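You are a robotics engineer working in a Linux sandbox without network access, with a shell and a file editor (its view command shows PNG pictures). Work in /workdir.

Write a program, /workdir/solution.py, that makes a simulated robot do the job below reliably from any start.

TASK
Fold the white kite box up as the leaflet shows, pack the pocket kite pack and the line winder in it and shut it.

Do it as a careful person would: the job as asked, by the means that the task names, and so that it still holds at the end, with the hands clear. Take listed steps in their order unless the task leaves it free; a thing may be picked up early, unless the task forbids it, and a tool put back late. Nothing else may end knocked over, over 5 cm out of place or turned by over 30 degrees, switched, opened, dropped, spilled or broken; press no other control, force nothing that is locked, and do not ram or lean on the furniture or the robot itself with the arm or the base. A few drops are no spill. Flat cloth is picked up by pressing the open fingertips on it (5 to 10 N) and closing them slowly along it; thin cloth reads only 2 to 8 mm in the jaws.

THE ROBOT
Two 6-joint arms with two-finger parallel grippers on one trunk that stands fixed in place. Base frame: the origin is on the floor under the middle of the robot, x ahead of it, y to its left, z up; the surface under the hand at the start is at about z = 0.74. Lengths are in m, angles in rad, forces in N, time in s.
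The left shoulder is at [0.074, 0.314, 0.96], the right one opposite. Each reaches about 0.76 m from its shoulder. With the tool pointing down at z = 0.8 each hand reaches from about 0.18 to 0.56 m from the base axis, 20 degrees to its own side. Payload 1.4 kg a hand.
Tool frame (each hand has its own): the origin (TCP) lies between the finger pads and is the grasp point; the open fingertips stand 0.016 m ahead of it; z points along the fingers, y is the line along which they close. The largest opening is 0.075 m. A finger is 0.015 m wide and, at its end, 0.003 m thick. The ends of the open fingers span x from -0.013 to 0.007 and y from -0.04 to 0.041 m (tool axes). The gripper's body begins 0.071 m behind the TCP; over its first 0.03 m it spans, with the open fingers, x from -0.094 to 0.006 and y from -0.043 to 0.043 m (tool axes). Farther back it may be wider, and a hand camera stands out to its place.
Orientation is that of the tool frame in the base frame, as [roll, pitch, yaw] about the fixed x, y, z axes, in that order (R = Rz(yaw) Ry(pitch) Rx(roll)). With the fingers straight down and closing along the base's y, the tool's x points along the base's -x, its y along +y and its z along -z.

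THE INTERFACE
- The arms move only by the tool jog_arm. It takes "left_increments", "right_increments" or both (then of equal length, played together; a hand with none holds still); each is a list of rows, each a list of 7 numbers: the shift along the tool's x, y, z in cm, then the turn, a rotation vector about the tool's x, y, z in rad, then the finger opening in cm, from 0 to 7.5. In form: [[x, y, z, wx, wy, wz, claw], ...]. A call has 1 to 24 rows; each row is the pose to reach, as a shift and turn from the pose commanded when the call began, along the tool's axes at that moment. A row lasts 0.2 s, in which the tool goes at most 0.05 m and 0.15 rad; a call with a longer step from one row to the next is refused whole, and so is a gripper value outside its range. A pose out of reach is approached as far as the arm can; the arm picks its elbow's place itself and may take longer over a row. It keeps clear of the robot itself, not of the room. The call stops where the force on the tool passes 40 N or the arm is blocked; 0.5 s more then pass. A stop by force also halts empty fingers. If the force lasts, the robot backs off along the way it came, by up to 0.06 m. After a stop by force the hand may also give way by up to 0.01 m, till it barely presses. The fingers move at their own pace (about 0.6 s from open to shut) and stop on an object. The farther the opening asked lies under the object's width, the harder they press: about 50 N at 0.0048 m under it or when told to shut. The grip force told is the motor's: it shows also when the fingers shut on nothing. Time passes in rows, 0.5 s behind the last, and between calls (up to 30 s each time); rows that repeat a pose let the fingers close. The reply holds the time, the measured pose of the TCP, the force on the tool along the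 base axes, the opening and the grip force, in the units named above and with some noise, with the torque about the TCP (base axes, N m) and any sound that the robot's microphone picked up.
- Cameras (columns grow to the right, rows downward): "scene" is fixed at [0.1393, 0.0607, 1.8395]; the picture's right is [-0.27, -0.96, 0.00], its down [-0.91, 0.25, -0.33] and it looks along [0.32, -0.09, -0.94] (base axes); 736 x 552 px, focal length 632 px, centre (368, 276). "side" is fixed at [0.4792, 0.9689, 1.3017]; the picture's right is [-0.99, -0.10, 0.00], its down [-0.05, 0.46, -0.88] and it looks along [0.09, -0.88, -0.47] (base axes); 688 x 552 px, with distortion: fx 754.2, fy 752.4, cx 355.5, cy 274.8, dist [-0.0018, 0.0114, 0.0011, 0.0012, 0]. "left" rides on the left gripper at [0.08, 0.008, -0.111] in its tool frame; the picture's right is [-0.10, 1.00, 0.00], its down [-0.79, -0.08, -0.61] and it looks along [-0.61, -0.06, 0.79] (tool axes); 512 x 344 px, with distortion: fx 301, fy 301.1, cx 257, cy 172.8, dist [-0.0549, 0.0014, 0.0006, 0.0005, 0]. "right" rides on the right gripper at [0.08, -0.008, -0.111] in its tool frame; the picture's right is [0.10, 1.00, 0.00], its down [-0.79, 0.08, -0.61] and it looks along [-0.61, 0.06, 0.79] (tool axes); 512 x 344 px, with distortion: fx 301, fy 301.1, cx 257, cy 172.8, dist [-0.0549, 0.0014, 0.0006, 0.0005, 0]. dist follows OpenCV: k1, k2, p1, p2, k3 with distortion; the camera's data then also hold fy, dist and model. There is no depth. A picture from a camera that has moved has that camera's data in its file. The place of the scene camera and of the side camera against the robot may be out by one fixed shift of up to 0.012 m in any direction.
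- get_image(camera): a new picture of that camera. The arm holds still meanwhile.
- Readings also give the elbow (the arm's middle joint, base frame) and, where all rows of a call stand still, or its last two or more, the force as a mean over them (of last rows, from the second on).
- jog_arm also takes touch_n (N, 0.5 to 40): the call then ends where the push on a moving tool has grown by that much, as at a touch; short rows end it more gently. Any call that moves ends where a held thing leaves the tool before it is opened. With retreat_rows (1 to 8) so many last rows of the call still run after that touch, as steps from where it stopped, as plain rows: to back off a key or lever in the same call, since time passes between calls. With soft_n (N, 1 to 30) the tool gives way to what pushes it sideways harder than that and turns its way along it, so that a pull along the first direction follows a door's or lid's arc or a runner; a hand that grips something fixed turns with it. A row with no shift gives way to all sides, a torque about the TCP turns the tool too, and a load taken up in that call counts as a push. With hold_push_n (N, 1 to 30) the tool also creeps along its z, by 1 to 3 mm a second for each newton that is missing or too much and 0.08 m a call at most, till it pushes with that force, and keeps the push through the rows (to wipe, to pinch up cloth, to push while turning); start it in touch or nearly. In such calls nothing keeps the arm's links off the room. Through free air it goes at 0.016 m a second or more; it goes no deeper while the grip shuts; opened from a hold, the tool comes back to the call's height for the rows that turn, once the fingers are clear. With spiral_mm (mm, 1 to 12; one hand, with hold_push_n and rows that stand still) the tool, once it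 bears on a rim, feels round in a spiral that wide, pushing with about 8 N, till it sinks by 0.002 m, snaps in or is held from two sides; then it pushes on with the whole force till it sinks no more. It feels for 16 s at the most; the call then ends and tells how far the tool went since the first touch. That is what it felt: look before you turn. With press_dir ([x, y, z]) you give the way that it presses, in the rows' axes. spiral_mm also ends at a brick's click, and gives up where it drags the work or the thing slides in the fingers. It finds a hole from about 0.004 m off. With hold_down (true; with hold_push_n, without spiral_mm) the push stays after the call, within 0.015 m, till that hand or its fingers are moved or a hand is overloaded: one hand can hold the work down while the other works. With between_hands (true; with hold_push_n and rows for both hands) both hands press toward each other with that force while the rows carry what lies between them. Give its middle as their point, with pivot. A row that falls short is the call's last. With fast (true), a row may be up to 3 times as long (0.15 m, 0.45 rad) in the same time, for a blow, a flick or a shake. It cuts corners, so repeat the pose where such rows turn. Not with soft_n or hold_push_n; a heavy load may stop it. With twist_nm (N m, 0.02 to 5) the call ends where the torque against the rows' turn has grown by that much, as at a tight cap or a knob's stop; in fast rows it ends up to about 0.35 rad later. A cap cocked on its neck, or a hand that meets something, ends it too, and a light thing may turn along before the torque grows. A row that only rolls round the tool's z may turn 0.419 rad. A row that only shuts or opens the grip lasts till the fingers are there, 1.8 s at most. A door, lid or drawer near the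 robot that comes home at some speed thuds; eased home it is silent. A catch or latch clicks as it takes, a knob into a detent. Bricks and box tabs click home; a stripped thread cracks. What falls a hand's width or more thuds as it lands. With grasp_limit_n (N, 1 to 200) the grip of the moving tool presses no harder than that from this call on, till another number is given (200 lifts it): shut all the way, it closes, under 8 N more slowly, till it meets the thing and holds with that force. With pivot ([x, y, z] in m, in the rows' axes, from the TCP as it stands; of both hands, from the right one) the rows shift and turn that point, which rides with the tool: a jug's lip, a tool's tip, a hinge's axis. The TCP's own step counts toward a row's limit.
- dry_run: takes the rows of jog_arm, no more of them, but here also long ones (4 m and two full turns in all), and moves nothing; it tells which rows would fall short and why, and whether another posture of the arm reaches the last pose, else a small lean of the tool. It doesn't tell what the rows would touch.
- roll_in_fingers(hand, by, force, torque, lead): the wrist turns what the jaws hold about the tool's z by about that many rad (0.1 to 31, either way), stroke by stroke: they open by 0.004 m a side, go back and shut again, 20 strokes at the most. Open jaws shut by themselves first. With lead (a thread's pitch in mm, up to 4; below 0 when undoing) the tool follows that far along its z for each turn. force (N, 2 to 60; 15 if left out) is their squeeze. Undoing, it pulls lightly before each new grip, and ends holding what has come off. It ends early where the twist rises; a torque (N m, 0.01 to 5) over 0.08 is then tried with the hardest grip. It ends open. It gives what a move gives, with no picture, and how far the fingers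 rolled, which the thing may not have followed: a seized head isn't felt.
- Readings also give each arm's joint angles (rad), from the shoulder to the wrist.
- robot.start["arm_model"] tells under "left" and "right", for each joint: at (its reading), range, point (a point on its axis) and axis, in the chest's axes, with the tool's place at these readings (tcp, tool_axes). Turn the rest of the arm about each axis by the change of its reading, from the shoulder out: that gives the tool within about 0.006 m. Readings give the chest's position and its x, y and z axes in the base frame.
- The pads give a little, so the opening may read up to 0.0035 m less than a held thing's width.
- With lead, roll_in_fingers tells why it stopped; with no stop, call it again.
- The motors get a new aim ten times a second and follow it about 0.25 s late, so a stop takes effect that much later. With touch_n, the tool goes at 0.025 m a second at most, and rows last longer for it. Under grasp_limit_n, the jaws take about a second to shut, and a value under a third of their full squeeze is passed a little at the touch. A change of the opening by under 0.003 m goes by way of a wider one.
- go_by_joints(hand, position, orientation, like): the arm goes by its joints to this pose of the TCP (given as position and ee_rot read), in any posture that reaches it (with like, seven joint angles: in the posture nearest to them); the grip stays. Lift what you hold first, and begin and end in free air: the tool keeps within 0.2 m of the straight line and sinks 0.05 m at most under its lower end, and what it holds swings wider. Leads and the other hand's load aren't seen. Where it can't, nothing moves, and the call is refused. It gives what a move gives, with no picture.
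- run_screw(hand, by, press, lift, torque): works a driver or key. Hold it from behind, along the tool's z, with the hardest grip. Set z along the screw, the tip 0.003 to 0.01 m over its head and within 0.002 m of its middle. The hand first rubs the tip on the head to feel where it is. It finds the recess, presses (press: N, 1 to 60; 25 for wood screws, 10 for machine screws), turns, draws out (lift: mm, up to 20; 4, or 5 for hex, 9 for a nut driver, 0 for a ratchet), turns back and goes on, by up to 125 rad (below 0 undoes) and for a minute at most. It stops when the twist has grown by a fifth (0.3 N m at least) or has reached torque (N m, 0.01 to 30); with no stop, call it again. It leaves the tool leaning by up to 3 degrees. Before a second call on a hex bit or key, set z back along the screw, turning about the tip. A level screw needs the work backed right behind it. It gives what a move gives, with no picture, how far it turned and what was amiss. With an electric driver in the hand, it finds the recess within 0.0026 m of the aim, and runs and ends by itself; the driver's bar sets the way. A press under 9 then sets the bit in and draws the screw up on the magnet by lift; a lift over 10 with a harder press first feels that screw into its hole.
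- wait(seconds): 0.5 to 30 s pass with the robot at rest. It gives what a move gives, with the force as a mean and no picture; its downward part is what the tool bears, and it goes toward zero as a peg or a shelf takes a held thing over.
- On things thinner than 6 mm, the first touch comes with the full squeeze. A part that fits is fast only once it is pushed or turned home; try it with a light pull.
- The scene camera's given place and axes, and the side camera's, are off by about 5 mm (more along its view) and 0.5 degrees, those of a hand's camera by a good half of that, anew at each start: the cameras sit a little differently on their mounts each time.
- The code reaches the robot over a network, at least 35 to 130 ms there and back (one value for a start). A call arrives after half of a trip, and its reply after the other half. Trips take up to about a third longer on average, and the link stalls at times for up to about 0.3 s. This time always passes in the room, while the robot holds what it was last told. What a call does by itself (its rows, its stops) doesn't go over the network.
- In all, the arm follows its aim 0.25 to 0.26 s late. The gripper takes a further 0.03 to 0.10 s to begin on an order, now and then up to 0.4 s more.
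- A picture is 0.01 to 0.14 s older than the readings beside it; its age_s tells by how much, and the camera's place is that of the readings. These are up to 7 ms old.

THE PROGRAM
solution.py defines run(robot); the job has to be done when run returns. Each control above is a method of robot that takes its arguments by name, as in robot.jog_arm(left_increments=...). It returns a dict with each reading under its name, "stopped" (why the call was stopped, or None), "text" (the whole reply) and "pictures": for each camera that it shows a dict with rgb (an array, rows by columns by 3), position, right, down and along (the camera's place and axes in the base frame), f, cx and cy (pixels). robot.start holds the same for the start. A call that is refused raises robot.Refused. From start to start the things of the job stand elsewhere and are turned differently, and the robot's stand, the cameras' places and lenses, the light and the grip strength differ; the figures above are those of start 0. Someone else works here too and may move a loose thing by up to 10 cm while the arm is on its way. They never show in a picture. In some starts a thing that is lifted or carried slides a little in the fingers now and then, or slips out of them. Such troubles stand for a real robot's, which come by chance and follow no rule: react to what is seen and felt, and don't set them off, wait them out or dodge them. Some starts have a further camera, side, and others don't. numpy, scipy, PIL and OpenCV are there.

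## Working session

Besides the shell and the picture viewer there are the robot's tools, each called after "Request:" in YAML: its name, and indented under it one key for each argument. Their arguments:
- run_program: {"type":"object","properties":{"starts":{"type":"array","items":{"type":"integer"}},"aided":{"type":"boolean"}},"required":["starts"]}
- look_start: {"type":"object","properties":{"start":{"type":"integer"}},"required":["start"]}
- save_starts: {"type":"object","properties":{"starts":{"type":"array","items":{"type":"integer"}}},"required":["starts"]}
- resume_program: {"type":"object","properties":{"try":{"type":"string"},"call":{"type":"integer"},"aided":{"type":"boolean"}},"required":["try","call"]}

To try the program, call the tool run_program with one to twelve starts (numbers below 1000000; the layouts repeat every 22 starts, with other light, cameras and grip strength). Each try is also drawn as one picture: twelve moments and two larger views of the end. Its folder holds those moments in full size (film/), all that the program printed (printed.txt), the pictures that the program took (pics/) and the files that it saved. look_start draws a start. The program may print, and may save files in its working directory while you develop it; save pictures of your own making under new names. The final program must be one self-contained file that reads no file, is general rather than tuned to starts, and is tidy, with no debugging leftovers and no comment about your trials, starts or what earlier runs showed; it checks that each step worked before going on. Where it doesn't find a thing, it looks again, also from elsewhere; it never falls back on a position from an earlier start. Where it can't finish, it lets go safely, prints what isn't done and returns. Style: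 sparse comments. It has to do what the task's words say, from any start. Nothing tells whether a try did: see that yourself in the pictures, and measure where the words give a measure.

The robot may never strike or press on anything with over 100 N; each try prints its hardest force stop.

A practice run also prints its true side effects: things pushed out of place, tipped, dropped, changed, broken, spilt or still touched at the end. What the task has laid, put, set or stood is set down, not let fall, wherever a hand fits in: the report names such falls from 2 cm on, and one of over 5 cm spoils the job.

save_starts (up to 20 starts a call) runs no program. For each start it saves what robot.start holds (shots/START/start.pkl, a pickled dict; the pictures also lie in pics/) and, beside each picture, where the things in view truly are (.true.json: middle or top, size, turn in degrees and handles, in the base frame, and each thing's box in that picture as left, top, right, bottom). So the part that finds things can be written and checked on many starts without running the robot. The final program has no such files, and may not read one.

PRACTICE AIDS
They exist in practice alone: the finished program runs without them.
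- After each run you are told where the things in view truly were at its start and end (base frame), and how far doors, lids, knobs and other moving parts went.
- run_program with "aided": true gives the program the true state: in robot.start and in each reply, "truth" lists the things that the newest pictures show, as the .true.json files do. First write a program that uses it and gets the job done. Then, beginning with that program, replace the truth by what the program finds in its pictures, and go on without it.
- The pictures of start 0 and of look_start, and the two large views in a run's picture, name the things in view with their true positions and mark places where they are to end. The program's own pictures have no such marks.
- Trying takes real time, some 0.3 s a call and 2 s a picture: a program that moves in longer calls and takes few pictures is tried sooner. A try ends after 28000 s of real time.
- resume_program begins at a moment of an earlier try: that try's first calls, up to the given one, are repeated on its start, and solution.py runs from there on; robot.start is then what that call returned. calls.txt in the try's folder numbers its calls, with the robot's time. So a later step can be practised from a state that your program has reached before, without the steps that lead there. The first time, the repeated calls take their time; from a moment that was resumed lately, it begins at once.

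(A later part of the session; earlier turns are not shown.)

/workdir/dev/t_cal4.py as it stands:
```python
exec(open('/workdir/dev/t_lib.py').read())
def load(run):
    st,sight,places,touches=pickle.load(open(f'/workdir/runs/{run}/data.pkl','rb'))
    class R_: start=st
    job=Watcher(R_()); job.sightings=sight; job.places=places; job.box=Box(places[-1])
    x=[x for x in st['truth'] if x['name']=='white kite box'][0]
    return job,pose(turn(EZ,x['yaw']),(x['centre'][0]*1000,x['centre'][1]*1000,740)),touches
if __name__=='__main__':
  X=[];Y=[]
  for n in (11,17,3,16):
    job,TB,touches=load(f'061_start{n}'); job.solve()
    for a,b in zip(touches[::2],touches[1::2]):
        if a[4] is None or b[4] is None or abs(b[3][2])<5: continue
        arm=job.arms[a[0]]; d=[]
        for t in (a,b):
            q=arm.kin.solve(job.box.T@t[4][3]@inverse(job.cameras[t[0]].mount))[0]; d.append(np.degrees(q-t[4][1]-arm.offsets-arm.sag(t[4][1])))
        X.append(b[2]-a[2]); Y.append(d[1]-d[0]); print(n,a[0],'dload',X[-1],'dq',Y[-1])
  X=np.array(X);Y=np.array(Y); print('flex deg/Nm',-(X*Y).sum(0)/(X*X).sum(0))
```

```bash
cd /workdir && cat dev/h_fold.py
```

```text
def ray(angle):
    return vec(0, cosd(angle), sind(angle))


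def placed(C, point, R, opening=None, force=(0, 0, 0), finger=0.0):
    """Step in frame C that puts a fingertip, `finger` along the tool's y, on the point."""
    lever = R @ vec(0, finger, 0)
    force = C[:3, :3] @ vec(*force)
    return Step(C @ pose(R, vec(*point) - lever), opening, force, np.cross(C[:3, :3] @ lever / 1000, force))


def tilted(elevation, flip, lean=0.0):
    """Hand that points at a crease from this elevation, its jaws across the crease; lean is toward +x."""
    return frame(-(ray(elevation) * cosd(lean) + EX * sind(lean)), flip * EX)


class Folder(Watcher):
    """The strokes that raise and fold panels."""

    def ease(self, arm, steps):
        """Least distance of a stroke from the joints' limits and from the robot's own body."""
        margin = min(arm.margin(step.T) for step in steps)
        if margin < 0:
            return margin
        balls = np.vstack([arm_balls(arm, step.T, 0)[12:] for step in steps])
        return min(margin, (room_clearance(balls) + 3) / 60)

    def pick(self, make, *choices, enough=0.3):
        """The first choice that is easy to reach, else the easiest; make gives its arm and steps."""
        ease, _, choice = max((min(self.ease(*make(*c)), enough), -i, c) for i, c in enumerate(product(*choices)))
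        if ease < 0:
            raise Trouble("a stroke is out of reach")
        return choice

    def best_flip(self, arm, make):
        return self.pick(lambda flip: (arm, make(flip)), (1, -1))[0]

    def scoop(self, arm, C, length, top=48.0, flips=(1, -1), lean=0.0, inset=9.0, press=17.0):
        """Raises a flat panel: one fingertip presses behind the crease while the other takes the panel's edge,
        rocks it up a little and comes back for a deeper hold."""
        wide = min(75.0, length + inset + 7)

        def step(flip, angle, span, opening, back, height=0.0, inner=press, outer=0.0):
            R = tilted(90 + angle, flip, lean)
            made = placed(C, (0, -back, HALF + height + 7.5 * abs(R[2, 0])), R, opening, (0, 0, -inner), flip * span / 2)
            made.wrench += placed(C, (0, 0, 0), R, 0, (0, 0, -outer), -flip * span / 2).wrench
            return made

        flip, = self.pick(lambda flip: (arm, [step(flip, a, 60, 0, inset) for a in (0, top)]), flips)
        self.travel(arm, step(flip, -2.5, wide, wide, inset, 40).T, wide)
        self.move({arm: [step(flip, -2.5, wide, wide, inset, 9, 0)]})
        self.move({arm: [step(flip, -3, wide, wide, inset, 0, 0), step(flip, -3, wide, wide, inset, outer=3)]}, 28)
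        for angle, back in ((22, inset), (top, 6), (top, 5)):
            if back < inset:
                self.move({arm: [step(flip, -3, wide, wide, back, outer=2)]})
            self.move({arm: [step(flip, -3, length + back - 1, 0, back, outer=2)]}, 25, rest=5, grasp_limit_n=14)
            span = arm.width
            held = span > length - 14
            if held:
                self.move({arm: [step(flip, a, span - a / 12, 0, back - a / 16) for a in np.linspace(0, angle, 4)[1:]]})
                held = arm.width > min(span, length) - 10
            if held and angle == top:
                self.note(self.robot.wait(seconds=3))
            self.move({arm: [step(flip, angle, wide, wide, 5, inner=0.6 * press)]}, 60)
            if held and angle == top:
                break
        self.move({arm: [step(flip, top, wide, wide, 5, 15, 0), step(flip, top, wide, wide, 0, 65, 0)]})
        return held

    def pinch_fold(self, arm, C, start, end, lean=0.0, radius=34.0):
        """Pinches a raised panel and turns it about its crease."""
        def step(flip, angle, opening, radius=radius, push=0.0):
            return placed(C, radius * ray(angle), tilted(angle, flip, lean), opening, -push * ray(angle))

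        first, free = max(start, 42), 0.68 * (end - 17)
        flip = self.best_flip(arm, lambda flip: [step(flip, a, 0) for a in np.linspace(first, end, 5)])
        self.travel(arm, step(flip, first, 55, radius + 50).T, 55)
        self.move({arm: [step(flip, first, 55)]}, 70)
        self.move({arm: [step(flip, first, 0)]}, rest=5, grasp_limit_n=35)
        if arm.width > 0.5:
            self.move({arm: [step(flip, a, 0, push=2) for a in np.linspace(first, end, 12)]}, 80)
            self.note(self.robot.wait(seconds=5))
            self.move({arm: [step(flip, a, 0) for a in np.linspace(end, free, 6)]}, 80)
        else:
            free = first
        self.move({arm: [step(flip, free, 40)]}, rest=2)
        self.move({arm: [step(flip, free, 40, radius + 55)]})

    def hold(self, arm, T, press=14.0):
        self.travel(arm, raised(T, 45), 0)
        self.move({arm: [Step(raised(T, 7))]})
        self.move({arm: [Step(T), Step(T, 0, -press * EZ)]}, 28)

    def unhold(self, arm, height=70.0):
        T = arm.aim.T
        self.move({arm: [Step(T), Step(raised(T, height))]})

    def push_back_wall(self, arm, along, end, seconds):
        """One hand holds the base while the other gets under the lid and pushes the wall over; it ends alone."""
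        C, mate = self.box.crease("back"), self.other(arm)

        def step(flip, radius, angle, elevation, push=0.0, down=0.0):
            return placed(C, radius * ray(angle) + 4 * ray(angle - 90) + along * np.interp(radius, (60, 190), (1, -0.3)) * EX,
                          tilted(elevation, flip), 0,
                          push * ray(angle + 90) - down * EZ)

        def steps(flip):
            under = ((225, 8, 40), (190, 7, 40), (190, 25, 40, 0.5), (175, 45, 40, 1), (140, 58, 40, 1), (90, 58, 38, 1.5))
            return ([step(flip, *row) for row in under] + [step(flip, 54, a, max(38, a - 45), 2.5) for a in (58, 75, 90, 105, 118)],
                    [step(flip, 52, a, 72 + (a - 120) / 4, 2.5, 3 + (a - 120) / 4) for a in np.linspace(120, end, 4)])

        flip = self.best_flip(arm, lambda flip: sum(steps(flip), []))
        first, second = steps(flip)
        self.travel(arm, first[0].T, 0)
        self.move({arm: first + second[:1]}, 70)
        T = mate.aim.T
        self.move({mate: [Step(T), Step(raised(T, 20)), Step(backed(raised(T, 20), 70))]})
        self.move({mate: [Step(pose(None, 80 * C[:3, 1] * -1) @ mate.aim.T)]})
        self.move({arm: second}, 40)
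        self.probe("pushed")
        self.note(self.robot.wait(seconds=seconds))
        self.move({arm: [step(flip, 56, a, a / 2 + 5) for a in np.linspace(end, 95, 5)] + [step(flip, 60, 70, 45), step(flip, 130, 55, 45)]}, 60)

    def slide(self, goal):
        """Takes the box by its raised front wall and slides it."""
        start, angle = self.box.T, self.box.angle("front")
        grip = inverse(start) @ self.box.crease("front")

        def step(T, along, flip, lean, opening=0, radius=33.0):
            return placed(T @ grip, along * EX + radius * ray(angle), tilted(angle, flip, lean), opening)

        def way(share, arm, *hold):
            return arm, [step(blend(start, goal, s), *hold) for s in np.linspace(0, share, 7)]

        share, arm, *hold = self.pick(way, (1, 0.7, 0.45), self.arms.values(), (35, -35), (1, -1), (0, 20, -20), enough=0.15)
        end = blend(start, goal, share)
        self.park(self.other(arm))
        self.travel(arm, step(start, *hold, radius=90).T, 45)
        self.move({arm: [step(start, *hold, 45)]}, 70)
        self.move({arm: [step(start, *hold)]}, rest=5, grasp_limit_n=35)
        self.move({arm: way(share, arm, *hold)[1]}, 70, rest=2)
        self.box.T = end
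        self.move({arm: [step(end, *hold, 30)]}, rest=3)
        self.move({arm: [step(end, *hold, 30, 95)]})
        return share == 1

    def fold_ear(self, arm, wall, side, end=152.0):
        """Pushes an ear round with the shut fingers, low down, so that the wall stays as it is."""
        toward, roll, swing = (1, 0, (-10, 0, 18)) if wall == "front" else (-1, -60, (15, -3, -38))
        hinge = vec(90 * side, -(56.5 + 15 * cosd(self.box.angle(wall))) * toward, 16)

        def step(angle, radius=36.0, gap=0.0, push=0.0):
            along, ahead = (vec(side * cosd(a), toward * sind(a), 0) for a in (angle, angle + 90))
            R = leaning(90 - side * (90 - np.interp(angle, (0, 60, 150), swing)), 50) @ turn(EZ, roll * side)
            gap += HALF + np.abs(ahead @ R) @ vec(7.5, 3, 0)
            return placed(self.box.T, hinge + radius * along - gap * ahead, R, 0, push * ahead)

        first = self.box.angle((wall + " ear", side))
        self.travel(arm, backed(step(first, 42, 12).T, 60), 0)
        self.move({arm: [step(first, 42, 10)] + [step(a, push=1) for a in np.linspace(first + 10, end, 10)]}, 60)
        self.probe("ear")
        self.note(self.robot.wait(seconds=4))
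        self.move({arm: [step(a) for a in np.linspace(end, 75, 6)] + [Step(backed(step(70).T, 60))]}, 80)

    def hold_base(self, arm, side):
        """Presses the base down near the side wall on this side."""
        self.hold(arm, placed(self.box.crease(("outer", side), -8), (0, -56, HALF + 3), tilted(74, side, 24 * side)).T)

    def stand_wall(self, arm, wall, side, end=92.0):
        """Pinches an ear that is folded in and draws its wall upright by it."""
        C, first = self.box.crease(wall), self.box.angle(wall)
        along, lean = (90 * side, 35) if wall == "back" else (-90 * side, -24)

        def step(angle, opening=0):
            point = along * EX + 18 * ray(angle) + 40 * ray(angle + 90)
            out = ray(angle + lean)
            return placed(C, point, frame(-out, ray(angle + lean + (90 if wall == "back" else -90))), opening)

        self.travel(arm, backed(step(first).T, 65), 28)
        self.move({arm: [step(first, 28)]}, 70)
        self.move({arm: [step(first)]}, rest=5, grasp_limit_n=35)
        self.move({arm: [step(a) for a in np.linspace(first, end, 4)[1:]]}, 30, rest=2)

    def let_go(self, arm, opening=28, distance=70):
        T = arm.aim.T
        self.move({arm: [Step(T, opening)]}, rest=3)
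        self.move({arm: [Step(backed(T, distance))]})

    def roll_side(self, arm, side):
        """Sweeps a side wall up; one finger rolls its inner wall over the ears while the other backs it."""
        C, mate = self.box.crease(("outer", side), -6), self.other(arm)

        def step(point, elevation, opening=0.0, lean=29.0, force=(0, 0, 0)):
            return placed(C, point, tilted(elevation, side, lean * side), opening, force, side * opening / 2)

        def face(outer, top, inner, radius):
            slope = outer + top + inner
            return 59 * ray(outer) + 6.8 * ray(outer + top) + radius * ray(slope) + 3 * ray(slope - 90), ray(slope + 90)

        def push(shape, force, *hand):
            point, normal = face(*shape)
            return step(point, *hand, force=force * normal)

        def span(shape, backing):
            point, gap = face(*shape)[0], vec(0, *backing) - face(*shape)[0]
            return step(point, heading(gap[1:]) + 90, np.linalg.norm(gap))

        self.travel(arm, step((0, 150, 22), 40, 0, 0).T, 0)
        self.move({arm: [step((0, y, z), 40, 0, 0) for y, z in ((135, 6), (130, 2), (111, 2))]}, 40)
        self.move({arm: [push((10, 5, 20, 42), 1, 40, 0, 0), push((25, 8, 22, 34), 1, 42, 0, 5)]}, 60)
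        self.move({arm: [Step(arm.aim.T, 64)]}, rest=4)
        self.move({arm: [push((48, 12, 24, 26), 1.5, 44, 64, 12), push((68, 18, 24, 18), 2, 46, 64, 20),
                         push((86, 30, 24, 13), 2.5, 50, 64), push((90, 58, 22, 13), 3, 53, 64)]}, 50)
        if self.box.angle(("outer", -side)) < 30:
            self.unhold(mate)
            self.stand_wall(mate, "back", -side, 87.5)
        self.move({arm: [push((90, top, 22, 12), 4, 55, 60) for top in (75, 90, 105)]}, 20, rest=3)
        self.move({arm: [push((90, 98, 35, 24), 2.5, 56, 52)]}, 30)
        for shape, backing in (((90, 96, 50, 34), (4, 22)), ((90, 94, 62, 39), (2, 20))):
            self.move({arm: [span(shape, backing)]}, 30)
        clicks = self.clicks
        high, low = (step((0, -3.4, z), 90).T for z in (22, 9))
        for gap in (11, 10.3, 11.7, 10.7):
            self.move({arm: [Step(high, arm.width + 3)]}, 30)
            self.move({arm: [Step(high, 0)]}, rest=5, grasp_limit_n=45)
            self.move({arm: [Step(high, 0, -4 * EZ), Step(high, gap, -4 * EZ), Step(low, gap)]}, 20, rest=2)
            if self.clicks >= clicks + 2:
                break
        latched = self.clicks >= clicks + 2
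        self.move({arm: [Step(low, 26 if latched else 52)]}, rest=3)
        self.move({arm: [Step(raised(low, 80))]})
        return latched

    def drag_plan(self, goal):
        """Two points of the blank on which the hands can slide it as far toward the goal as possible."""
        spots = [(u, v) for u in (-190, -125, 125, 190) for v in (-30, 30)]
        spots += [(u, v) for u in (-60, 60) for v in (-88, 0, 88, 145, 200)] + [(0, 250)]
        now = self.box.T
        whole = abs(wrap(heading(goal[:3, 0]) - heading(now[:3, 0])))
        for share in min(1, 48 / max(whole, 1)) * vec(1, 0.7, 0.45, 0.25):
            stages = [blend(now, goal, s) for s in np.linspace(0, share, 5)]
            for T in stages[1:]:
                T[0, 3] -= max(0, Box(T).corners()[:, 0].max() - BACK_OF_ROOM + 12)
            choices = {}
            for arm in self.arms.values():
                choices[arm] = []
                for spot in spots:
                    track = [self.pointing(arm, apply(T, (*spot, 3))) for T in stages]
                    if min(T[0, 3] for T in track) > 325 and min(arm.margin(T) for T in track[::2]) > 0.2:
                        choices[arm].append((track, spot))
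            best = None
            for a, p in choices[self.arms["left"]]:
                for b, q in choices[self.arms["right"]]:
                    apart = min(A[1, 3] - B[1, 3] for A, B in zip(a, b))
                    score = min(np.hypot(p[0] - q[0], p[1] - q[1]), 300) + 0.3 * apart
                    if apart > 140 and (best is None or score > best[0]):
                        best = (score, dict(zip(self.arms.values(), (a, b))))
            if best:
                return best[1]
        raise Trouble("the hands find no hold to slide the blank")

    def pointing(self, arm, point):
        """Hand over a point of the table, leaning back toward its shoulder where the point is far."""
        out = vec(point[0] - arm.kin.points[0][0], point[1] - arm.kin.points[0][1], 0)
        lean = np.interp(np.linalg.norm(out), (420, 640), (0, 40))
        return pose(frame(unit(out) * sind(lean) - EZ * cosd(lean), -EX), point)

    def drag(self, tracks, press=7.0):
        """Slides what lies under the fingertips along their tracks."""
        if any(ball_gap(arm_balls(arm, raised(track[0], 40), 0), arm_balls(self.other(arm), self.other(arm).aim.T, 0)) < 60
               for arm, track in tracks.items()):
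            self.park()
        for arm, track in tracks.items():
            self.travel(arm, raised(track[0], 40), 0)
        self.move({arm: [Step(raised(track[0], 8))] for arm, track in tracks.items()})
        self.move({arm: [Step(track[0]), Step(track[0], 0, -press * EZ)] for arm, track in tracks.items()}, 28)
        self.move({arm: [Step(B, 0, press * (0.5 * unit(B[:3, 3] - A[:3, 3] + 0.01 * EX) - EZ)) for A, B in zip(track, track[1:])]
                   for arm, track in tracks.items()}, 55)
        self.move({arm: [Step(track[-1], 0, -0.5 * press * EZ), Step(raised(track[-1], 50))] for arm, track in tracks.items()})
```

```bash
cd /workdir && cat dev/i_pack.py dev/j_job.py
```

```text
class Packer(Folder):
    """Packs the things, folds the lid's flaps and shuts the box."""

    def grip(self, arm, T, opening=35, distance=70, force=45):
        self.travel(arm, backed(T, distance), opening)
        self.move({arm: [Step(T, opening)]}, 70)
        self.move({arm: [Step(T, 0)]}, rest=5, grasp_limit_n=force)

    def nearer(self, T):
        return self.arms["left" if T[1, 3] > 0 else "right"]

    def handy(self, place, clear):
        """Whether a thing there is in easy reach and, if asked, out of the way of the folding."""
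        reach = np.hypot(place[0] - 60, abs(place[1]) - 300)
        return reach < 480 and place[0] > 320 and abs(place[1]) > clear

    def set_aside(self, name, clear):
        """Slides a thing to a free and handy part of the table."""
        for _ in range(3):
            view = self.find(name)
            T = self.things[name]
            if self.handy(T[:3, 3], clear):
                return
            (wood,), grid = view.from_above([np.maximum(-view.card, 0) * (1 - view.red)], vec(450, 0, TABLE), (250, 720), 10)
            wood[np.linalg.norm(grid - T[:3, 3], axis=2) < 85] = 1
            room = cv2.distanceTransform((wood > 0.6).astype(np.uint8), cv2.DIST_L2, 3) * 10
            spots = [p for p, r in zip(grid.reshape(-1, 3), room.ravel())
                     if r > 65 and p[1] * T[1, 3] > 0 and p[0] > 350 and self.handy(p + 30 * EX, clear + 25)]
            if not spots:
                return
            top = raised(T, SIZES[name][2] / 2)[:3, 3]
            goal = min(spots, key=lambda p: np.linalg.norm(p - top))
            arm, corner = self.nearer(T), vec(min(top[0], goal[0] + 60), goal[1], top[2])
            del self.things[name]
            points = np.vstack([np.linspace(top, corner, 5), np.linspace(corner, vec(*goal[:2], top[2]), 3)[1:]])
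            self.drag({arm: [self.pointing(arm, p) for p in points]}, 6)
            self.clear_view()

    def take(self, arm, name):
        """Picks a thing up across its width; tells whether it is in the hand."""
        _, width, height = SIZES[name]

        def hand(T, flip):
            return pose(frame(-EZ, flip * T[:3, 0]), (*T[:2, 3], TABLE + height - 12))

        T = self.things[name]
        flip = self.best_flip(arm, lambda flip: [Step(hand(T, flip))])
        self.travel(arm, hand(T, flip) @ pose(None, (30, 0, -100)), 74)
        score, T = self.pin(self.shoot(arm.hand), name, T, 24)
        if score < 0.45:
            return False
        grasp = hand(T, flip)
        self.move({arm: [Step(raised(grasp, 45)), Step(raised(grasp, 18))]})
        self.move({arm: [Step(grasp)]}, 40)
        self.move({arm: [Step(grasp, 0)]}, rest=6, grasp_limit_n=40)
        if not width - 12 < arm.width < width + 4:
            self.let_go(arm, 74)
            return False
        del self.things[name]
        self.carried = inverse(arm.pose) @ T
        self.move({arm: [Step(raised(grasp, 20)), Step(raised(grasp, 95))]})
        return True

    def put(self, arm, name, v, lean):
        """Sets the held thing down in the box, at v from its middle; tells whether it was still in the hand."""
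        _, width, height = SIZES[name]

        def hand(v, rise, lean):
            rise += height - 9 + width / 2 * abs(sind(lean))
            return placed(self.box.T, (0, v, rise), tilted(90 + lean, -arm.side)).T

        way = [hand(v / 4, 85, max(lean, 8)), hand(v / 2, 42, (lean + max(lean, 4)) / 2), hand(v, 20, lean), hand(v, 0, lean)]
        self.travel(arm, way[0], speed=120)
        if arm.width < width - 14:
            return False
        view = self.shoot(arm.hand)
        view.T = hand(0, 0, 0) @ inverse(arm.pose) @ view.T
        score, T = self.pin(view, name, hand(0, 0, 0) @ self.carried, 30, True)
        slid = apply(inverse(hand(0, 0, 0)), T[:3, 3])[0] if score > 0.35 else 0
        self.probe(f"slid {slid:.0f} score {score:.2f}")
        way = [T @ pose(None, (-slid, 0, 0)) for T in way]
        self.move({arm: [Step(T) for T in way[:3]]}, 60)
        self.move({arm: [Step(way[3]), Step(way[3], None, -2 * EZ)]}, 25)
        self.move({arm: [Step(way[3], arm.width + 9)]}, rest=4)
        self.move({arm: [Step(T) for T in way[2::-1]]}, 70)
        return True

    def on_tuck(self, arm, lid, fold, torque=0.0, pull=0.0):
        side, C = -arm.side, self.box.bent({"lid": lid}).crease("tuck", -34 * arm.side)
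        step = placed(C, 25 * ray(fold), tilted(fold, side, 36 * side), 0, -pull * EZ)
        step.wrench[3:] += C[:3, 0] * (torque + 0.025 * pull * cosd(fold))
        return step

    def hold_tuck(self, arm):
        self.grip(arm, self.on_tuck(arm, self.box.angle("lid"), self.box.angle("tuck")).T, 40, 45, 55)

    def fold_tuck(self, arm, end=134.0):
        """Turns the pinched tuck flap over; the lid leans back so that the hand can follow."""
        first, free = self.box.angle("lid"), 0.68 * (end - 17)
        way = np.array([(first, self.box.angle("tuck"), 0, 0), (first, 20, 0.3, 2.5), (0, 50, 0.25, 2.5), (-25, 92, 0.18, 4), (-52, end, 0.2, 3.5)])
        for a, b in zip(way, way[1:]):
            self.move({arm: [self.on_tuck(arm, *row) for row in np.linspace(a, b, 5)[1:]]}, 60, rest=2)
            self.probe("fold")
        self.note(self.robot.wait(seconds=4))
        self.move({arm: [self.on_tuck(arm, *row) for row in np.linspace(way[-1], (-35, free, 0, 0), 4)[1:]]}, 60)
        self.move({arm: [self.on_tuck(arm, *row) for row in np.linspace((-35, free, 0, 0), (12, free - 10, 0, -2.5), 7)[1:]]}, 60, rest=3)
        self.move({arm: [self.on_tuck(arm, -2, free - 5)]}, 60)
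        self.let_go(arm, 34, 55)

    def push_round(self, arm, name, along, radius, end, hand, need, held=None):
        """Pushes a panel round its crease with the shut fingers, a little at a time, as hard as it takes.
        hand and need give the hand's turn and the force at an angle; the other hand may have pinched the lid at held."""
        mate, angle, extra, C = self.other(arm), self.box.angle(name), 0.0, self.box.crease(name, along)

        def crease():
            return C if held is None else mate.pose @ inverse(held) @ C

        def thickness(angle):
            return HALF + np.abs(ray(angle + 90) @ hand(angle)) @ vec(7.5, 3, 0)

        def step(angle, gap=0.0, push=0.0):
            point = radius * ray(angle) - (gap + thickness(angle)) * ray(angle + 90)
            return placed(crease(), point, hand(angle), 0, push * ray(angle + 86))

        def play(steps, speed):
            paths = {arm: steps}
            if held is not None:
                back = [-0.9 * s.wrench[:3] for s in steps]
                paths[mate] = [Step(held, 0, f, np.cross(s.T[:3, 3] - held[:3, 3], f) / 1300) for s, f in zip(steps, back)]
            self.move(paths, speed, rest=1)

        near = step(angle, 15).T
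        self.travel(arm, max(raised(near, 30), backed(near, 40), key=arm.margin), 0)
        play([step(angle, 10)], 70)
        for _ in range(12):
            goal = min(angle + min(22, 1400 / radius), end)
            play([step(a, 0, need(a) + extra) for a in ((angle + goal) / 2, goal)], 50)
            tip = apply(inverse(crease()), arm.pose[:3, 3])[1:]
            angle = goal + wrap(heading(tip) - goal) + np.degrees(thickness(goal) / np.linalg.norm(tip))
            extra = np.clip(extra + np.clip(0.003 * radius * (goal - angle), -2, 1.0), -1, 3)
            self.probe(f"goal {goal:.0f} got {angle:.0f} r {np.linalg.norm(tip):.0f} extra {extra:.1f}")
            if angle > end - 3:
                break
        self.note(self.robot.wait(seconds=3))
        free = 0.68 * (angle - 17) - min(14, 500 / radius)
        play([step(a) for a in np.linspace(angle, free, 6)] + [Step(backed(step(free, 4).T, 55))], 80)

    def fold_wing(self, arm, end=151.0):
        side = -arm.side
        self.push_round(arm, ("wing", side), 166, 35, end, lambda a: tilted(np.interp(a, (0, 60, 150), (-7, 15, 50)), side, -30 * side),
                        lambda a: np.interp(a, (0, 35, 70, 150), (2, 4.5, 3, 3.8)), self.other(arm).aim.T)

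    def lower_lid(self, arm, end=68.0):
        side = -arm.side
        self.push_round(arm, "lid", 36 * side, 92, end,
                        lambda a: tilted(np.interp(a, (0, 68), (-13, 8)), side, np.interp(a, (0, 50), (56, 25)) * side),
                        lambda a: np.interp(a, (-20, 15, 70), (1.5, 3, 2)))

    def hold_rim(self, arm):
        side = -arm.side
        self.hold(arm, placed(self.box.T, (90.5 * side, -22, 65), leaning(90 - 90 * side, 58)).T, 13)

    def shut(self, arm, fold=128.0, reach=29.0):
        """The jaws squeeze lid and tuck flap together over their crease and lower them till the flap is behind
        the front wall; one finger then presses the lid home."""
        side, C = -arm.side, self.box.crease("lid")

        def step(angle, elevation, opening, gap=0.0, press=0.0):
            R, ahead = tilted(elevation, side, 18 * side), ray(angle + 90)
            gap += HALF + abs(ahead @ R[:, 0]) * 6
            return placed(C, (109.6 - reach) * ray(angle) - gap * ahead, R, opening, press * ahead, -side * opening / 2)

        def astride(angle, fold, press=0.0):
            return angle, angle - 90 + fold / 2, 2 * reach * cosd(fold / 2), 0, press

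        def run(*rows, speed=40, **options):
            steps = [step(*row) for a, b in zip(rows, rows[1:]) for row in np.linspace(a, b, 6)[1:]]
            self.move({arm: steps}, speed, rest=2, **options)

        first, free = self.box.angle("lid"), self.box.angle("tuck")
        above = (first, max(astride(first, free)[1], -8), 64, 8, 0)
        self.travel(arm, backed(step(*above).T, 40), 64)
        self.move({arm: [step(*above)]}, 70)
        run(above, astride(first + 5, free), astride(first + 7, 95), astride(first + 7, fold), grasp_limit_n=40)
        self.probe("tuck")
        run(astride(first + 7, fold), astride(56, fold, 1))
        self.probe("over")
        run(astride(56, fold, 1), astride(76, fold, 1.5))
        self.probe("in")
        run(astride(76, fold, 1.5), (78, 8, 48, 0, 2), (88, 0, 64, 0, 2.5), speed=30)
        self.probe("down")
        self.move({arm: [step(91, 0, 64, press=8)]}, 25)
        self.probe("pressed")
        self.note(self.robot.wait(seconds=6))
        self.move({arm: [step(90, 0, 64), Step(raised(step(90, 0, 64).T, 70))]}, 40)


ACROSS = pose(turn(EZ, 160), (425, 85, TABLE))
SQUARE = pose(turn(EZ, -90), (400, 0, TABLE))


class Job(Packer):
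    """The leaflet's steps, each repeated till a look shows it done."""

    def __init__(self, robot):
        super().__init__(robot)
        self.left, self.right = self.arms.values()

    def attempts(self, done, what, count=4):
        for attempt in range(count):
            if done():
                return
            yield attempt
        if not done():
            raise Trouble(what)

    def expect(self, name, angle, low, high, busy=()):
        self.box = self.box.bent({name: angle})
        self.look({name: (low, high)}, busy)

    def near(self, goal, distance, angle):
        off = inverse(goal) @ self.box.T
        return np.linalg.norm(off[:2, 3]) < distance and abs(heading(off[:3, 0])) < angle

    def get_ready(self):
        for arm in self.arms.values():
            self.swing(arm, raised(arm.pose, 2))
        self.clear_view()
        self.find_box()
        self.calibrate(5)
        for name in SIZES:
            self.set_aside(name, 335)
        for _ in self.attempts(lambda: self.near(ACROSS, 14, 5), "the blank does not slide into place", 12):
            self.drag(self.drag_plan(ACROSS))
            self.find_box()
        self.clear_view()
        self.calibrate(9)

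    def raise_front(self):
        for _ in self.attempts(lambda: self.box.angle("front") > 14, "the front wall does not rise"):
            self.scoop(self.left, self.box.crease("front", 45), 58.8)
            self.expect("front", 22, 0, 60)
        for end in (153, 159, 164):
            if self.box.angle("front") < 86:
                self.pinch_fold(self.left, self.box.crease("front", 30), self.box.angle("front"), end, -20)
                self.expect("front", 86, 10, 110)

    def raise_back(self):
        for _ in self.attempts(lambda: self.box.angle("back") > 14, "the back wall does not rise"):
            self.scoop(self.left, self.box.crease("back", 103), 56)
            self.expect("back", 21, 0, 45)
        for _ in self.attempts(lambda: self.box.angle("back") > 76, "the back wall does not stand", 2):
            self.hold(self.left, self.box.T @ pose(frame((0, sind(22), -cosd(22)), EX), (30, -10, 3)))
            self.push_back_wall(self.right, 35, 146, 5)
            self.expect("back", 83, 15, 100)

    def square_up(self, distance=10, angle=4):
        for _ in self.attempts(lambda: self.near(SQUARE, distance, angle), "the box does not slide into place", 6):
            self.slide(SQUARE)
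            self.look()

    def hand_at(self, side):
        return self.right if side > 0 else self.left

    def fold_ears(self):
        for side, wall in product((1, -1), ("front", "back")):
            name, arm = (wall + " ear", side), self.hand_at(side)
            for attempt in self.attempts(lambda: self.box.angle(name) > 79, "an ear does not stay in"):
                self.hold(self.other(arm), self.box.T @ pose(leaning(90 + side * 90, 70, -1), (-side * 42, -5, 3)))
                self.fold_ear(arm, wall, side, 152 + 4 * attempt)
                self.unhold(self.other(arm))
                self.box = self.box.bent({name: 88})
                self.look({wall: (self.box.angle(wall) - 16, self.box.angle(wall) + 4), name: (0, 115)})

    def stand_walls(self):
        for wall, least in (("front", 84.5), ("back", 80)):
            for side in (-1, 1):
                if self.box.angle(wall) < least:
                    self.stand_wall(self.hand_at(side), wall, side)
                    self.let_go(self.hand_at(side))
                    self.expect(wall, least + 1.5, 66, 96)

    def fold_side(self, side):
        arm, mate = self.hand_at(side), self.hand_at(-side)
        outer, top, inner = ((part, side) for part in ("outer", "top", "inner"))
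        for _ in self.attempts(lambda: self.box.angle(inner) > 12, "an inner wall does not rise"):
            self.scoop(arm, self.box.crease(inner, -15), 56.4, 31, (side,), 22 * side)
            self.expect(inner, 20, 0, 45)
        self.hold_base(mate, -side)
        latched = self.roll_side(arm, side)
        self.let_go(mate) if self.box.angle(("outer", -side)) < 30 else self.unhold(mate)
        if not latched:
            raise Trouble("a side wall does not click home")
        self.box = self.box.bent({outer: 89.5, top: 83, inner: 96.5, "back": 87})
        self.look()

    def pack(self, name, v, lean):
        for _ in range(4):
            self.set_aside(name, 0)
            arm = self.nearer(self.things[name])
            if self.take(arm, name) and self.put(arm, name, v, lean):
                self.look()
                return
        raise Trouble(f"the {name} is not in the box")

    def fold_flaps(self):
        for arm in (self.right, self.left):
            name = ("wing", -arm.side)
            for attempt in self.attempts(lambda: self.box.angle(name) > 86, "a wing of the lid does not stay folded", 3):
                self.hold_tuck(self.other(arm))
                self.fold_wing(arm, 152 + 4 * attempt)
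                self.let_go(self.other(arm), 34, 45)
                self.expect(name, 91, 0, 115)
        for _ in self.attempts(lambda: self.box.angle("tuck") > 55, "the tuck flap does not stay folded", 3):
            self.hold_tuck(self.right)
            self.hold_rim(self.left)
            self.fold_tuck(self.right)
            self.unhold(self.left)
            self.box = self.box.bent({"tuck": 68, "lid": 0})
            self.look({"lid": (-25, 20), "tuck": (0, 100)})

    def close(self):
        for _ in self.attempts(lambda: self.box.angle("lid") > 28, "the lid does not come down", 3):
            self.hold_rim(self.left)
            self.lower_lid(self.right)
            self.unhold(self.left)
            self.expect("lid", 36, -10, 60)
        for _ in self.attempts(lambda: self.box.angle("lid") + self.box.angle("back") > 174, "the lid does not stay shut", 3):
            self.hold_rim(self.left)
            self.shut(self.right)
            self.unhold(self.left)
            self.box = self.box.bent({"tuck": 87})
            self.expect("lid", 91, 30, 96)

    def steps(self):
        return [("find and place the blank", self.get_ready),
                ("raise the front wall", self.raise_front),
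                ("raise the back wall", self.raise_back),
                ("turn the box", self.square_up),
                ("fold the ears in", self.fold_ears),
                ("stand the long walls up", self.stand_walls),
                ("fold the right side wall", lambda: self.fold_side(1)),
                ("fold the left side wall", lambda: self.fold_side(-1)),
                ("pack the kite pack", lambda: self.pack(PACK, 28, 16)),
                ("pack the line winder", lambda: self.pack(WINDER, -24, -6)),
                ("fold the lid's flaps", self.fold_flaps),
                ("shut the lid", self.close)]
```

```bash
cd /workdir && cat dev/t_cal5.py dev/t_cal6.py dev/t_lib.py; cat runs/062_start11/log.txt | cut -c1-200; cat runs/062_start0/log.txt | cut -c1-200
```

```text
exec(open('/workdir/dev/t_cal4.py').read().split("if __name__")[0])
import os
from scipy.sparse import lil_matrix
sets=[]
for n in (11,17):
    f=f'/workdir/runs/010_start{n}/sight.pkl'; st,data=pickle.load(open(f'/workdir/runs/010_start{n}/data.pkl','rb'))
    class R_: start=st
    job=Watcher(R_()); x=[x for x in st['truth'] if x['name']=='white kite box'][0]; TB=pose(turn(EZ,x['yaw']),(x['centre'][0]*1000,x['centre'][1]*1000,740)); job.box=Box(TB); job.places=[TB]
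    if not os.path.exists(f):
        for h,r,p in data:
            job.arms[h].read(r); job.arms[h].command=job.arms[h].reading; R_.get_image=lambda s,camera:{'pictures':{camera:p}}
            job.sight(h)
        pickle.dump(job.sightings,open(f,'wb'))
    job.sightings=pickle.load(open(f,'rb')); sets.append((n,job,TB))
for n in (11,17,3,16):
    job,TB,_=load(f'061_start{n}')
    if n in (11,17): [s for s in sets if s[0]==n][0][1].sightings+=job.sightings
    else: sets.append((n,job,TB))
def torques(kin,q):
    links=kin.links(q); masses=((1,1.47,(kin.points[1]+kin.points[2])/2),(2,0.98,(kin.points[2]+kin.points[3])/2),(3,.47,kin.wrist-vec(20,0,20)),(4,.4,kin.wrist),(5,.7,apply(kin.home,(-40,0,-90))),(5,.7,apply(kin.home,(0,0,-90))))
    out=np.zeros((6,6))
    for k,(i,m,c) in enumerate(masses):
        for j in range(1,i+1):
            mo=m*(apply(links[i],c)-apply(links[j],kin.points[j])); ax=links[j][:3,:3]@kin.axes[j]; out[k,j]=.00981*(ax[1]*mo[0]-ax[0]*mo[1])
    return out
# linearised problem: joint-space twists in the camera frame
rows=[]
for si,(n,job,TB) in enumerate(sets):
    job.places=[TB]; job.box=Box(TB); job.solve(); print(n,len(job.sightings),'cost',round(job.result.cost),'box',job.result.x[-3:])
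    for name,q,_,seen,W in job.sightings:
        if q is None: continue
        arm=job.arms[name]; cam=job.cameras[name]; qq=q+arm.offsets
        def E(dq=np.zeros(6),dm=np.zeros(6),db=np.zeros(3)):
            e=inverse(shifted(TB,np.r_[0,0,db,0])@seen)@arm.kin.tool(qq+np.radians(dq))@shifted(cam.given,cam.error+dm); return np.r_[np.degrees(log_rot(e[:3,:3])),e[:3,3]]
        e0=E(); I=np.eye(6)*.01
        rows.append(dict(s=si,h=HANDS.index(name),W=W,e=e0,Jq=np.array([(E(dq=d)-e0)*100 for d in I]).T,Jm=np.array([(E(dm=d)-e0)*100 for d in I]).T,Jb=np.array([(E(db=d[:3])-e0)*100 for d in I[:3]]).T,tau=torques(arm.kin,q),q=q,off=np.degrees(arm.offsets),m=cam.error,side=arm.side,G=arm.kin.tool(qq)@cam.given,links=arm.kin.links(qq),pts=arm.kin.points))
pickle.dump(rows,open('/tmp/rows.pkl','wb'))
import pickle,numpy as np
np.set_printoptions(precision=2,suppress=True,linewidth=170)
rows=pickle.load(open('/tmp/rows.pkl','rb')); S=4; BS=[.3,.3,.3]
def solve(feat,own=None,label='',show=False):
    nf=feat(rows[0]).shape[1]; no=own(rows[0]).shape[1] if own else 0; per=12+no; N=nf+S*(2*per+3); A=[];b=[]
    for r in rows:
        J=np.zeros((6,N)); J[:,:nf]=r['Jq']@feat(r); o=nf+r['s']*(2*per+3); k=o+r['h']*per
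        J[:,k:k+6]=r['Jq']; J[:,k+6:k+12]=r['Jm']; J[:,o+2*per:o+2*per+3]=r['Jb']
        if no: J[:,k+12:k+per]=own(r)
        A.append(r['W']@J); b.append(-r['W']@(r['e']-r['Jq']@r['off']-r['Jm']@r['m']))
    A=np.vstack(A); b=np.concatenate(b); sp=np.r_[[3]*nf,np.tile(np.r_[np.tile(np.r_[[2.5]*6,[.3]*3,[3.5]*3,[1]*no],2),BS],S)]; w=np.ones(len(b))
    for _ in range(8):
        x=np.linalg.solve(A.T@(w[:,None]*A)+np.diag(sp**-2.),A.T@(w*b)); e=A@x-b; w=1/np.sqrt(1+(e/2)**2)
    print(label,'cost',round((4*(np.sqrt(1+(e/2)**2)-1)).sum()+.5*((x/sp)**2).sum()),x[:nf])
    if show:
        for s in range(S):
            o=nf+s*(2*per+3)
            for h in (0,1): print('   ',x[o+h*per:o+h*per+per])
            print('    box',x[o+2*per:o+2*per+3])
    return x,e
T=lambda r:r['tau'][:5].sum(0)

for a,b in zip([None]+rows,rows):
    b['dq']=b['q']-a['q'] if a and a['h']==b['h'] and a['s']==b['s'] else np.zeros(6)
F=lambda r:np.diag(T(r))[:,1:5]
def boxes(x,nf,per=12):
    print('      box',*[x[nf+s*(2*per+3)+2*per:][:3] for s in range(S)])

def shift(r,d): return np.r_[0,0,0,r['G'][:3,:3].T@d]
def rot(r,ax,p): return np.r_[r['G'][:3,:3].T@ax,r['G'][:3,:3].T@np.cross(np.radians(ax),r['G'][:3,3]-p)]
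FL=lambda r:np.c_[F(r),np.diag(np.tanh(r['dq']/.02))]
I=np.eye(3)
def unit(v): return v/np.linalg.norm(v)
base=lambda r:np.array([shift(r,3*d) for d in I]).T
tilt=lambda r:np.array([rot(r,.3*d,r['pts'][0]) for d in I[:2]]).T
leng=lambda r:np.array([shift(r,2*r['links'][j][:3,:3]@unit(r['pts'][j+1]-r['pts'][j])) for j in (1,2)]).T
def show(x,nf,no,sc):
    per=12+no
    for s in range(S):
        o=nf+s*(2*per+3); print('      ',*[(x[o+h*per+12:o+h*per+per]*sc) for h in (0,1)],'mount',*[x[o+h*per+9:o+h*per+12].round(1) for h in (0,1)])
x,_=solve(FL,base,'base'); show(x,10,3,3)
x,_=solve(FL,tilt,'tilt')
x,_=solve(FL,leng,'leng'); show(x,10,2,2)
x,_=solve(FL,lambda r:np.c_[base(r),tilt(r)],'base+tilt'); show(x,10,5,np.r_[3,3,3,.3,.3])
x,_=solve(FL,lambda r:np.c_[base(r),leng(r)],'base+leng'); show(x,10,5,np.r_[3,3,3,2,2])
x,_=solve(FL,lambda r:np.c_[base(r),tilt(r),leng(r)],'all'); show(x,10,7,np.r_[3,3,3,.3,.3,2,2])
EOF_=0
import pickle,sys,glob
for f in sorted(glob.glob('/workdir/dev/[a-s]_*.py')): exec(open(f).read())
np.set_printoptions(precision=2,suppress=True,linewidth=170)
st=pickle.load(open('/workdir/shots/11/start.pkl','rb'))
class Fake: start=st
ARM={h:Arm(st,h) for h in HANDS}
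L,R=ARM['left'],ARM['right']
def marg(arm,T): return arm.kin.solve(T@inverse(TIP))[1]
def why(arm,T):
    q,m=arm.kin.solve(T@inverse(TIP)); return np.degrees(q).round(),round(m,2)
def box(x,y,yaw,**k): return Box(pose(turn(EZ,yaw),(x,y,740)),k)
def skin(width=0):
    """points on the gripper, fingertip frame"""
    pts=[]
    prof=[(0,-7,8,3),(-35,-30,9,7.5),(-72,-58,9,24),(-91,-94,9,24)]
    for z in np.arange(0,-92,-7.):
        x0,x1,t=[np.interp(-z,[-p[0] for p in prof],[p[i] for p in prof]) for i in (1,2,3)]
        for x in np.linspace(x0,x1,4):
            for s in (1,-1): pts+=[(x,s*(width/2+t),z),(x,s*width/2,z)]
    pts+=[(x,y,z) for x in np.linspace(-94,7,6) for y in np.linspace(-45,45,5) for z in (-86,-115)]
    pts+=[(-44+34*cosd(a),34*sind(a),z) for a in range(0,360,45) for z in (-140,-170,-200,-230)]
    pts+=[(88+x,y,-132+z) for x in (-22,22) for y in (-25,25) for z in (-22,22)]+[(x,0,-140) for x in (10,35,60)]
    return np.array(pts)
def gap(b,T,pts):
    P=apply(T,pts); return min(b.distance(P).min(),P[:,2].min()-740)
5 blank [427, 127] -88 e[2, 0]-0 
31 cal 11 57 [427, 127] -88 e[-2, -8]+0  [-1.  -2.4  8.6] [-0.9 -0.7  5.7]
32 find pack [485, 457] 42 ([482, 465, 749], -140.0, 0)
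33 find nder [505, -210] 90 ([510, -203, 748], 90.0, 0)
41 find nder [493, -368] 90 ([499, -363, 748], 90.0, 0)
50 blank [411, 117] -117 e[-2, -7]-1 
57 blank [413, 99] -160 e[-2, -7]-0 
67 blank [421, 86] 172 e[-2, -7]-1 
77 blank [425, 93] 164 e[-2, -7]-1 
124 cal 29 180 [425, 93] 164 e[-3, -6]-0  [-1.3 -2.4  7.3] [-1.1 -1.   7.3]
== state1 at call 124: find and place the blank (cpu 21)
141 raise_front [425, 92] 164 e[-5, -6]-0 front=27(-2) q0.82
154 raise_front [430, 94] 164 e[-5, -7]-0 front=86 fe+=-9(+9) fe-=-9(+9) q0.72
  TRACKFAIL fe- fe+
167 raise_front [428, 90] 163 e[-4, -7]+0 front=90 fe+=-17 fe-=-17 q0.79
== state2 at call 167: raise the front wall (cpu 23)
187 raise_back [428, 89] 163 tilt 6 e[-5, -9]-0 front=89(+4) fe+=-17(+4) q0.61
207 raise_back [428, 88] 163 tilt 6 e[-5, -9]-0 front=89(+4) fe+=-17(+5) q0.60
227 raise_back [427, 87] 163 tilt 7 e[-5, -10]-1 front=89(+5) fe+=-17(+5) q0.58
247 raise_back [426, 86] 163 tilt 6 e[-4, -9]-0 front=89(+4) fe+=-17(+4) q0.62
FAILED 247 Trouble('the back wall does not rise') ['raise_back:1529', 'attempts:1495']
    [426, 86] 163 tilt 6 
5 blank [506, 100] 160 e[-2, -5]+0 
32 cal 11 60 [506, 100] 160 e[-8, -9]-1  [-1.7  0.6  0.7] [-0.5 -1.9  9.1]
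33 find pack [522, 354] -165 ([525, 366, 749], 16.0, 0)
34 find nder [529, -255] 10 ([544, -248, 748], 11.0, 0)
42 find nder [494, -366] 10 ([511, -361, 748], 10.0, 0)
52 blank [453, 93] 160 e[-8, -7]-1 
62 blank [441, 93] 161 e[-8, -7]-1 
107 cal 30 176 [441, 93] 161 e[-10, -9]-2  [-1.4  1.2  0.7] [-0.1 -1.9  8.2]
== state1 at call 107: find and place the blank (cpu 19)
124 raise_front [442, 94] 161 e[-12, -9]-2 front=28 q0.82
  TRACKFAIL T
137 raise_front [458, 111] 164 e[-11, -10]-2 front=86 fe+=-8(+8) fe-=-8(+8) q0.76
  TRACKFAIL fe- fe+ T
150 raise_front [463, 120] 166 e[-10, -10]-2 front=89 fe+=-15 fe-=-15 q0.84
  TRACKFAIL T
== state2 at call 150: raise the front wall (cpu 22)
170 raise_back [465, 125] 163 e[-10, -10]-1  q0.86
190 raise_back [464, 118] 164 e[-10, -9]-2  q0.84
210 raise_back [462, 112] 165 e[-10, -10]-2  q0.87
  TRACKFAIL T
229 raise_back [464, 117] 162 e[-10, -10]-1  q0.85
FAILED 229 Trouble('the back wall does not rise') ['raise_back:1529', 'attempts:1495']
    [464, 117] 162 
```

```bash
cd /workdir && cat dev/t_cal4.py && sed -i "s/    job.places=\[TB\]; job.box=Box(TB); job.solve()/    job.sightings=[s for s in job.sightings if s[0]!='side']; job.places=[TB]; job.box=Box(TB); job.solve()/" dev/t_cal5.py && time python3 dev/t_cal5.py && python3 dev/t_cal6.py
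```

```text
exec(open('/workdir/dev/t_lib.py').read())
def load(run):
    st,sight,places,touches=pickle.load(open(f'/workdir/runs/{run}/data.pkl','rb'))
    class R_: start=st
    job=Watcher(R_()); job.sightings=sight; job.places=places; job.box=Box(places[-1])
    x=[x for x in st['truth'] if x['name']=='white kite box'][0]
    return job,pose(turn(EZ,x['yaw']),(x['centre'][0]*1000,x['centre'][1]*1000,740)),touches
if __name__=='__main__':
  X=[];Y=[]
  for n in (11,17,3,16):
    job,TB,touches=load(f'061_start{n}'); job.solve()
    for a,b in zip(touches[::2],touches[1::2]):
        if a[4] is None or b[4] is None or abs(b[3][2])<5: continue
        arm=job.arms[a[0]]; d=[]
        for t in (a,b):
            q=arm.kin.solve(job.box.T@t[4][3]@inverse(job.cameras[t[0]].mount))[0]; d.append(np.degrees(q-t[4][1]-arm.offsets-arm.sag(t[4][1])))
        X.append(b[2]-a[2]); Y.append(d[1]-d[0]); print(n,a[0],'dload',X[-1],'dq',Y[-1])
  X=np.array(X);Y=np.array(Y); print('flex deg/Nm',-(X*Y).sum(0)/(X*X).sum(0))
11 63 cost 434 box [ 0.33  4.6  -3.77]
17 64 cost 386 box [-0.33  4.51 -1.23]
3 25 cost 135 box [-0.39  4.65  0.11]
16 25 cost 123 box [ 2.72 13.01 22.81]
base cost 806 [ 0.06  0.06  0.59  0.27 -0.14 -0.07 -0.08 -0.05 -0.06 -0.05]
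       [ 3.39  4.06 -0.81] [ 4.83  4.01 -2.42] mount [-1.5 -2.1  5.4] [-1.1  0.5  4.5]
       [-0.07 -0.17 -0.22] [3.4  3.12 0.47] mount [-0.1 -2.2 -3.5] [ 0.6  3.6 -4.9]
       [2.51 1.24 0.46] [ 6.36 -0.75  0.06] mount [-1.4 -2.6  2.2] [ 2.7 -2.3  5. ]
       [ 7.24 -6.35 -0.53] [-15.17  -5.62   1.16] mount [ 1.8 -1.7  6.6] [ 2.5  1.4 -3.6]
tilt cost 878 [ 0.04  0.04  0.67  0.51 -0.15 -0.09 -0.07 -0.04 -0.07 -0.03]
leng cost 965 [ 0.05  0.06  0.62  0.16 -0.16 -0.07 -0.08 -0.05 -0.07 -0.04]
       [-0.49 -0.18] [1.44 2.41] mount [-1.6 -2.   5.4] [-1.1 -0.5  5.7]
       [-0.48 -0.75] [1.7  0.71] mount [ 0.  -2.  -3.8] [ 0.4  2.8 -4. ]
       [-0.49  0.06] [1.28 2.19] mount [-1.8 -2.5  2.2] [ 3.2 -3.8  6.9]
       [2.97 3.09] [-4.52 -6.05] mount [ 2.9 -4.8 10.2] [ 0.8  4.3 -7.3]
base+tilt cost 511 [ 0.05  0.05  0.59  0.73 -0.13 -0.08 -0.05 -0.03 -0.05 -0.03]
       [ 3.86  5.42 -0.99  0.39 -0.79] [ 5.52  3.88 -1.96 -0.1  -0.93] mount [-1.  -1.9  5.4] [-1.5  0.4  4.4]
       [ 0.71  0.64 -0.81  0.18 -0.66] [ 4.23  2.39  0.56 -0.   -0.76] mount [ 0.6 -2.  -3.8] [ 0.1  3.8 -4.9]
       [ 3.31  3.18  1.44  0.19 -0.51] [ 6.76 -2.35 -0.13 -0.17 -0.67] mount [-0.7 -2.6  3.2] [ 2.7 -2.5  4.8]
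       [ 7.29 -5.52 -0.84 -0.19 -0.55] [-13.69  -7.01   1.49  -0.14  -0.56] mount [ 1.8 -1.7  6.5] [ 2.   1.2 -3.8]
base+leng cost 769 [ 0.06  0.06  0.6   0.29 -0.13 -0.05 -0.05 -0.04 -0.05 -0.04]
       [ 4.29  3.69 -0.77 -0.79 -0.92] [ 5.44  4.5  -2.08 -0.48 -0.52] mount [-1.5 -1.7  5. ] [-1.1  0.7  4.3]
       [ 1.24 -1.09  0.02 -1.21 -1.18] [ 5.56  4.73  0.34 -1.55 -1.95] mount [-0.  -1.6 -4.3] [ 0.6  4.4 -5.6]
       [ 4.07  0.05  1.48 -2.28 -0.3 ] [ 7.37 -0.22  0.9  -1.87 -0.15] mount [-1.2 -1.8  1.5] [ 2.7 -1.7  4.2]
       [ 7.87 -6.2   0.62 -1.22 -0.13] [-9.93 -0.27  1.46 -3.87 -3.29] mount [ 2.  -1.3  6.1] [ 2.2  2.9 -4.9]
all cost 476 [ 0.05  0.05  0.6   0.7  -0.12 -0.07 -0.03 -0.02 -0.04 -0.03]
       [ 4.67  5.11 -0.74  0.42 -0.75 -0.95 -0.6 ] [ 6.53  4.76 -1.09 -0.18 -0.87 -1.11 -0.59] mount [-0.9 -1.5  5. ] [-1.5  0.7  4.1]
       [ 2.14 -0.35 -0.24  0.23 -0.59 -1.55 -1.06] [ 6.17  3.87  0.67 -0.09 -0.62 -1.55 -1.6 ] mount [ 0.6 -1.3 -4.7] [ 0.1  4.5 -5.5]
       [ 5.12  1.8   2.03  0.2  -0.47 -2.22 -0.48] [ 8.46 -1.47 -0.33 -0.16 -0.68 -1.72 -0.94] mount [-0.6 -1.8  2.3] [ 2.7 -1.6  3.6]
       [ 8.24 -5.55 -0.52 -0.18 -0.54 -1.05 -0.5 ] [-9.   -1.82  1.58 -0.13 -0.47 -3.5  -3.23] mount [ 1.9 -1.3  5.8] [ 1.7  2.7 -5. ]
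real	0m14.976s
user	0m17.184s
sys	0m0.265s
```

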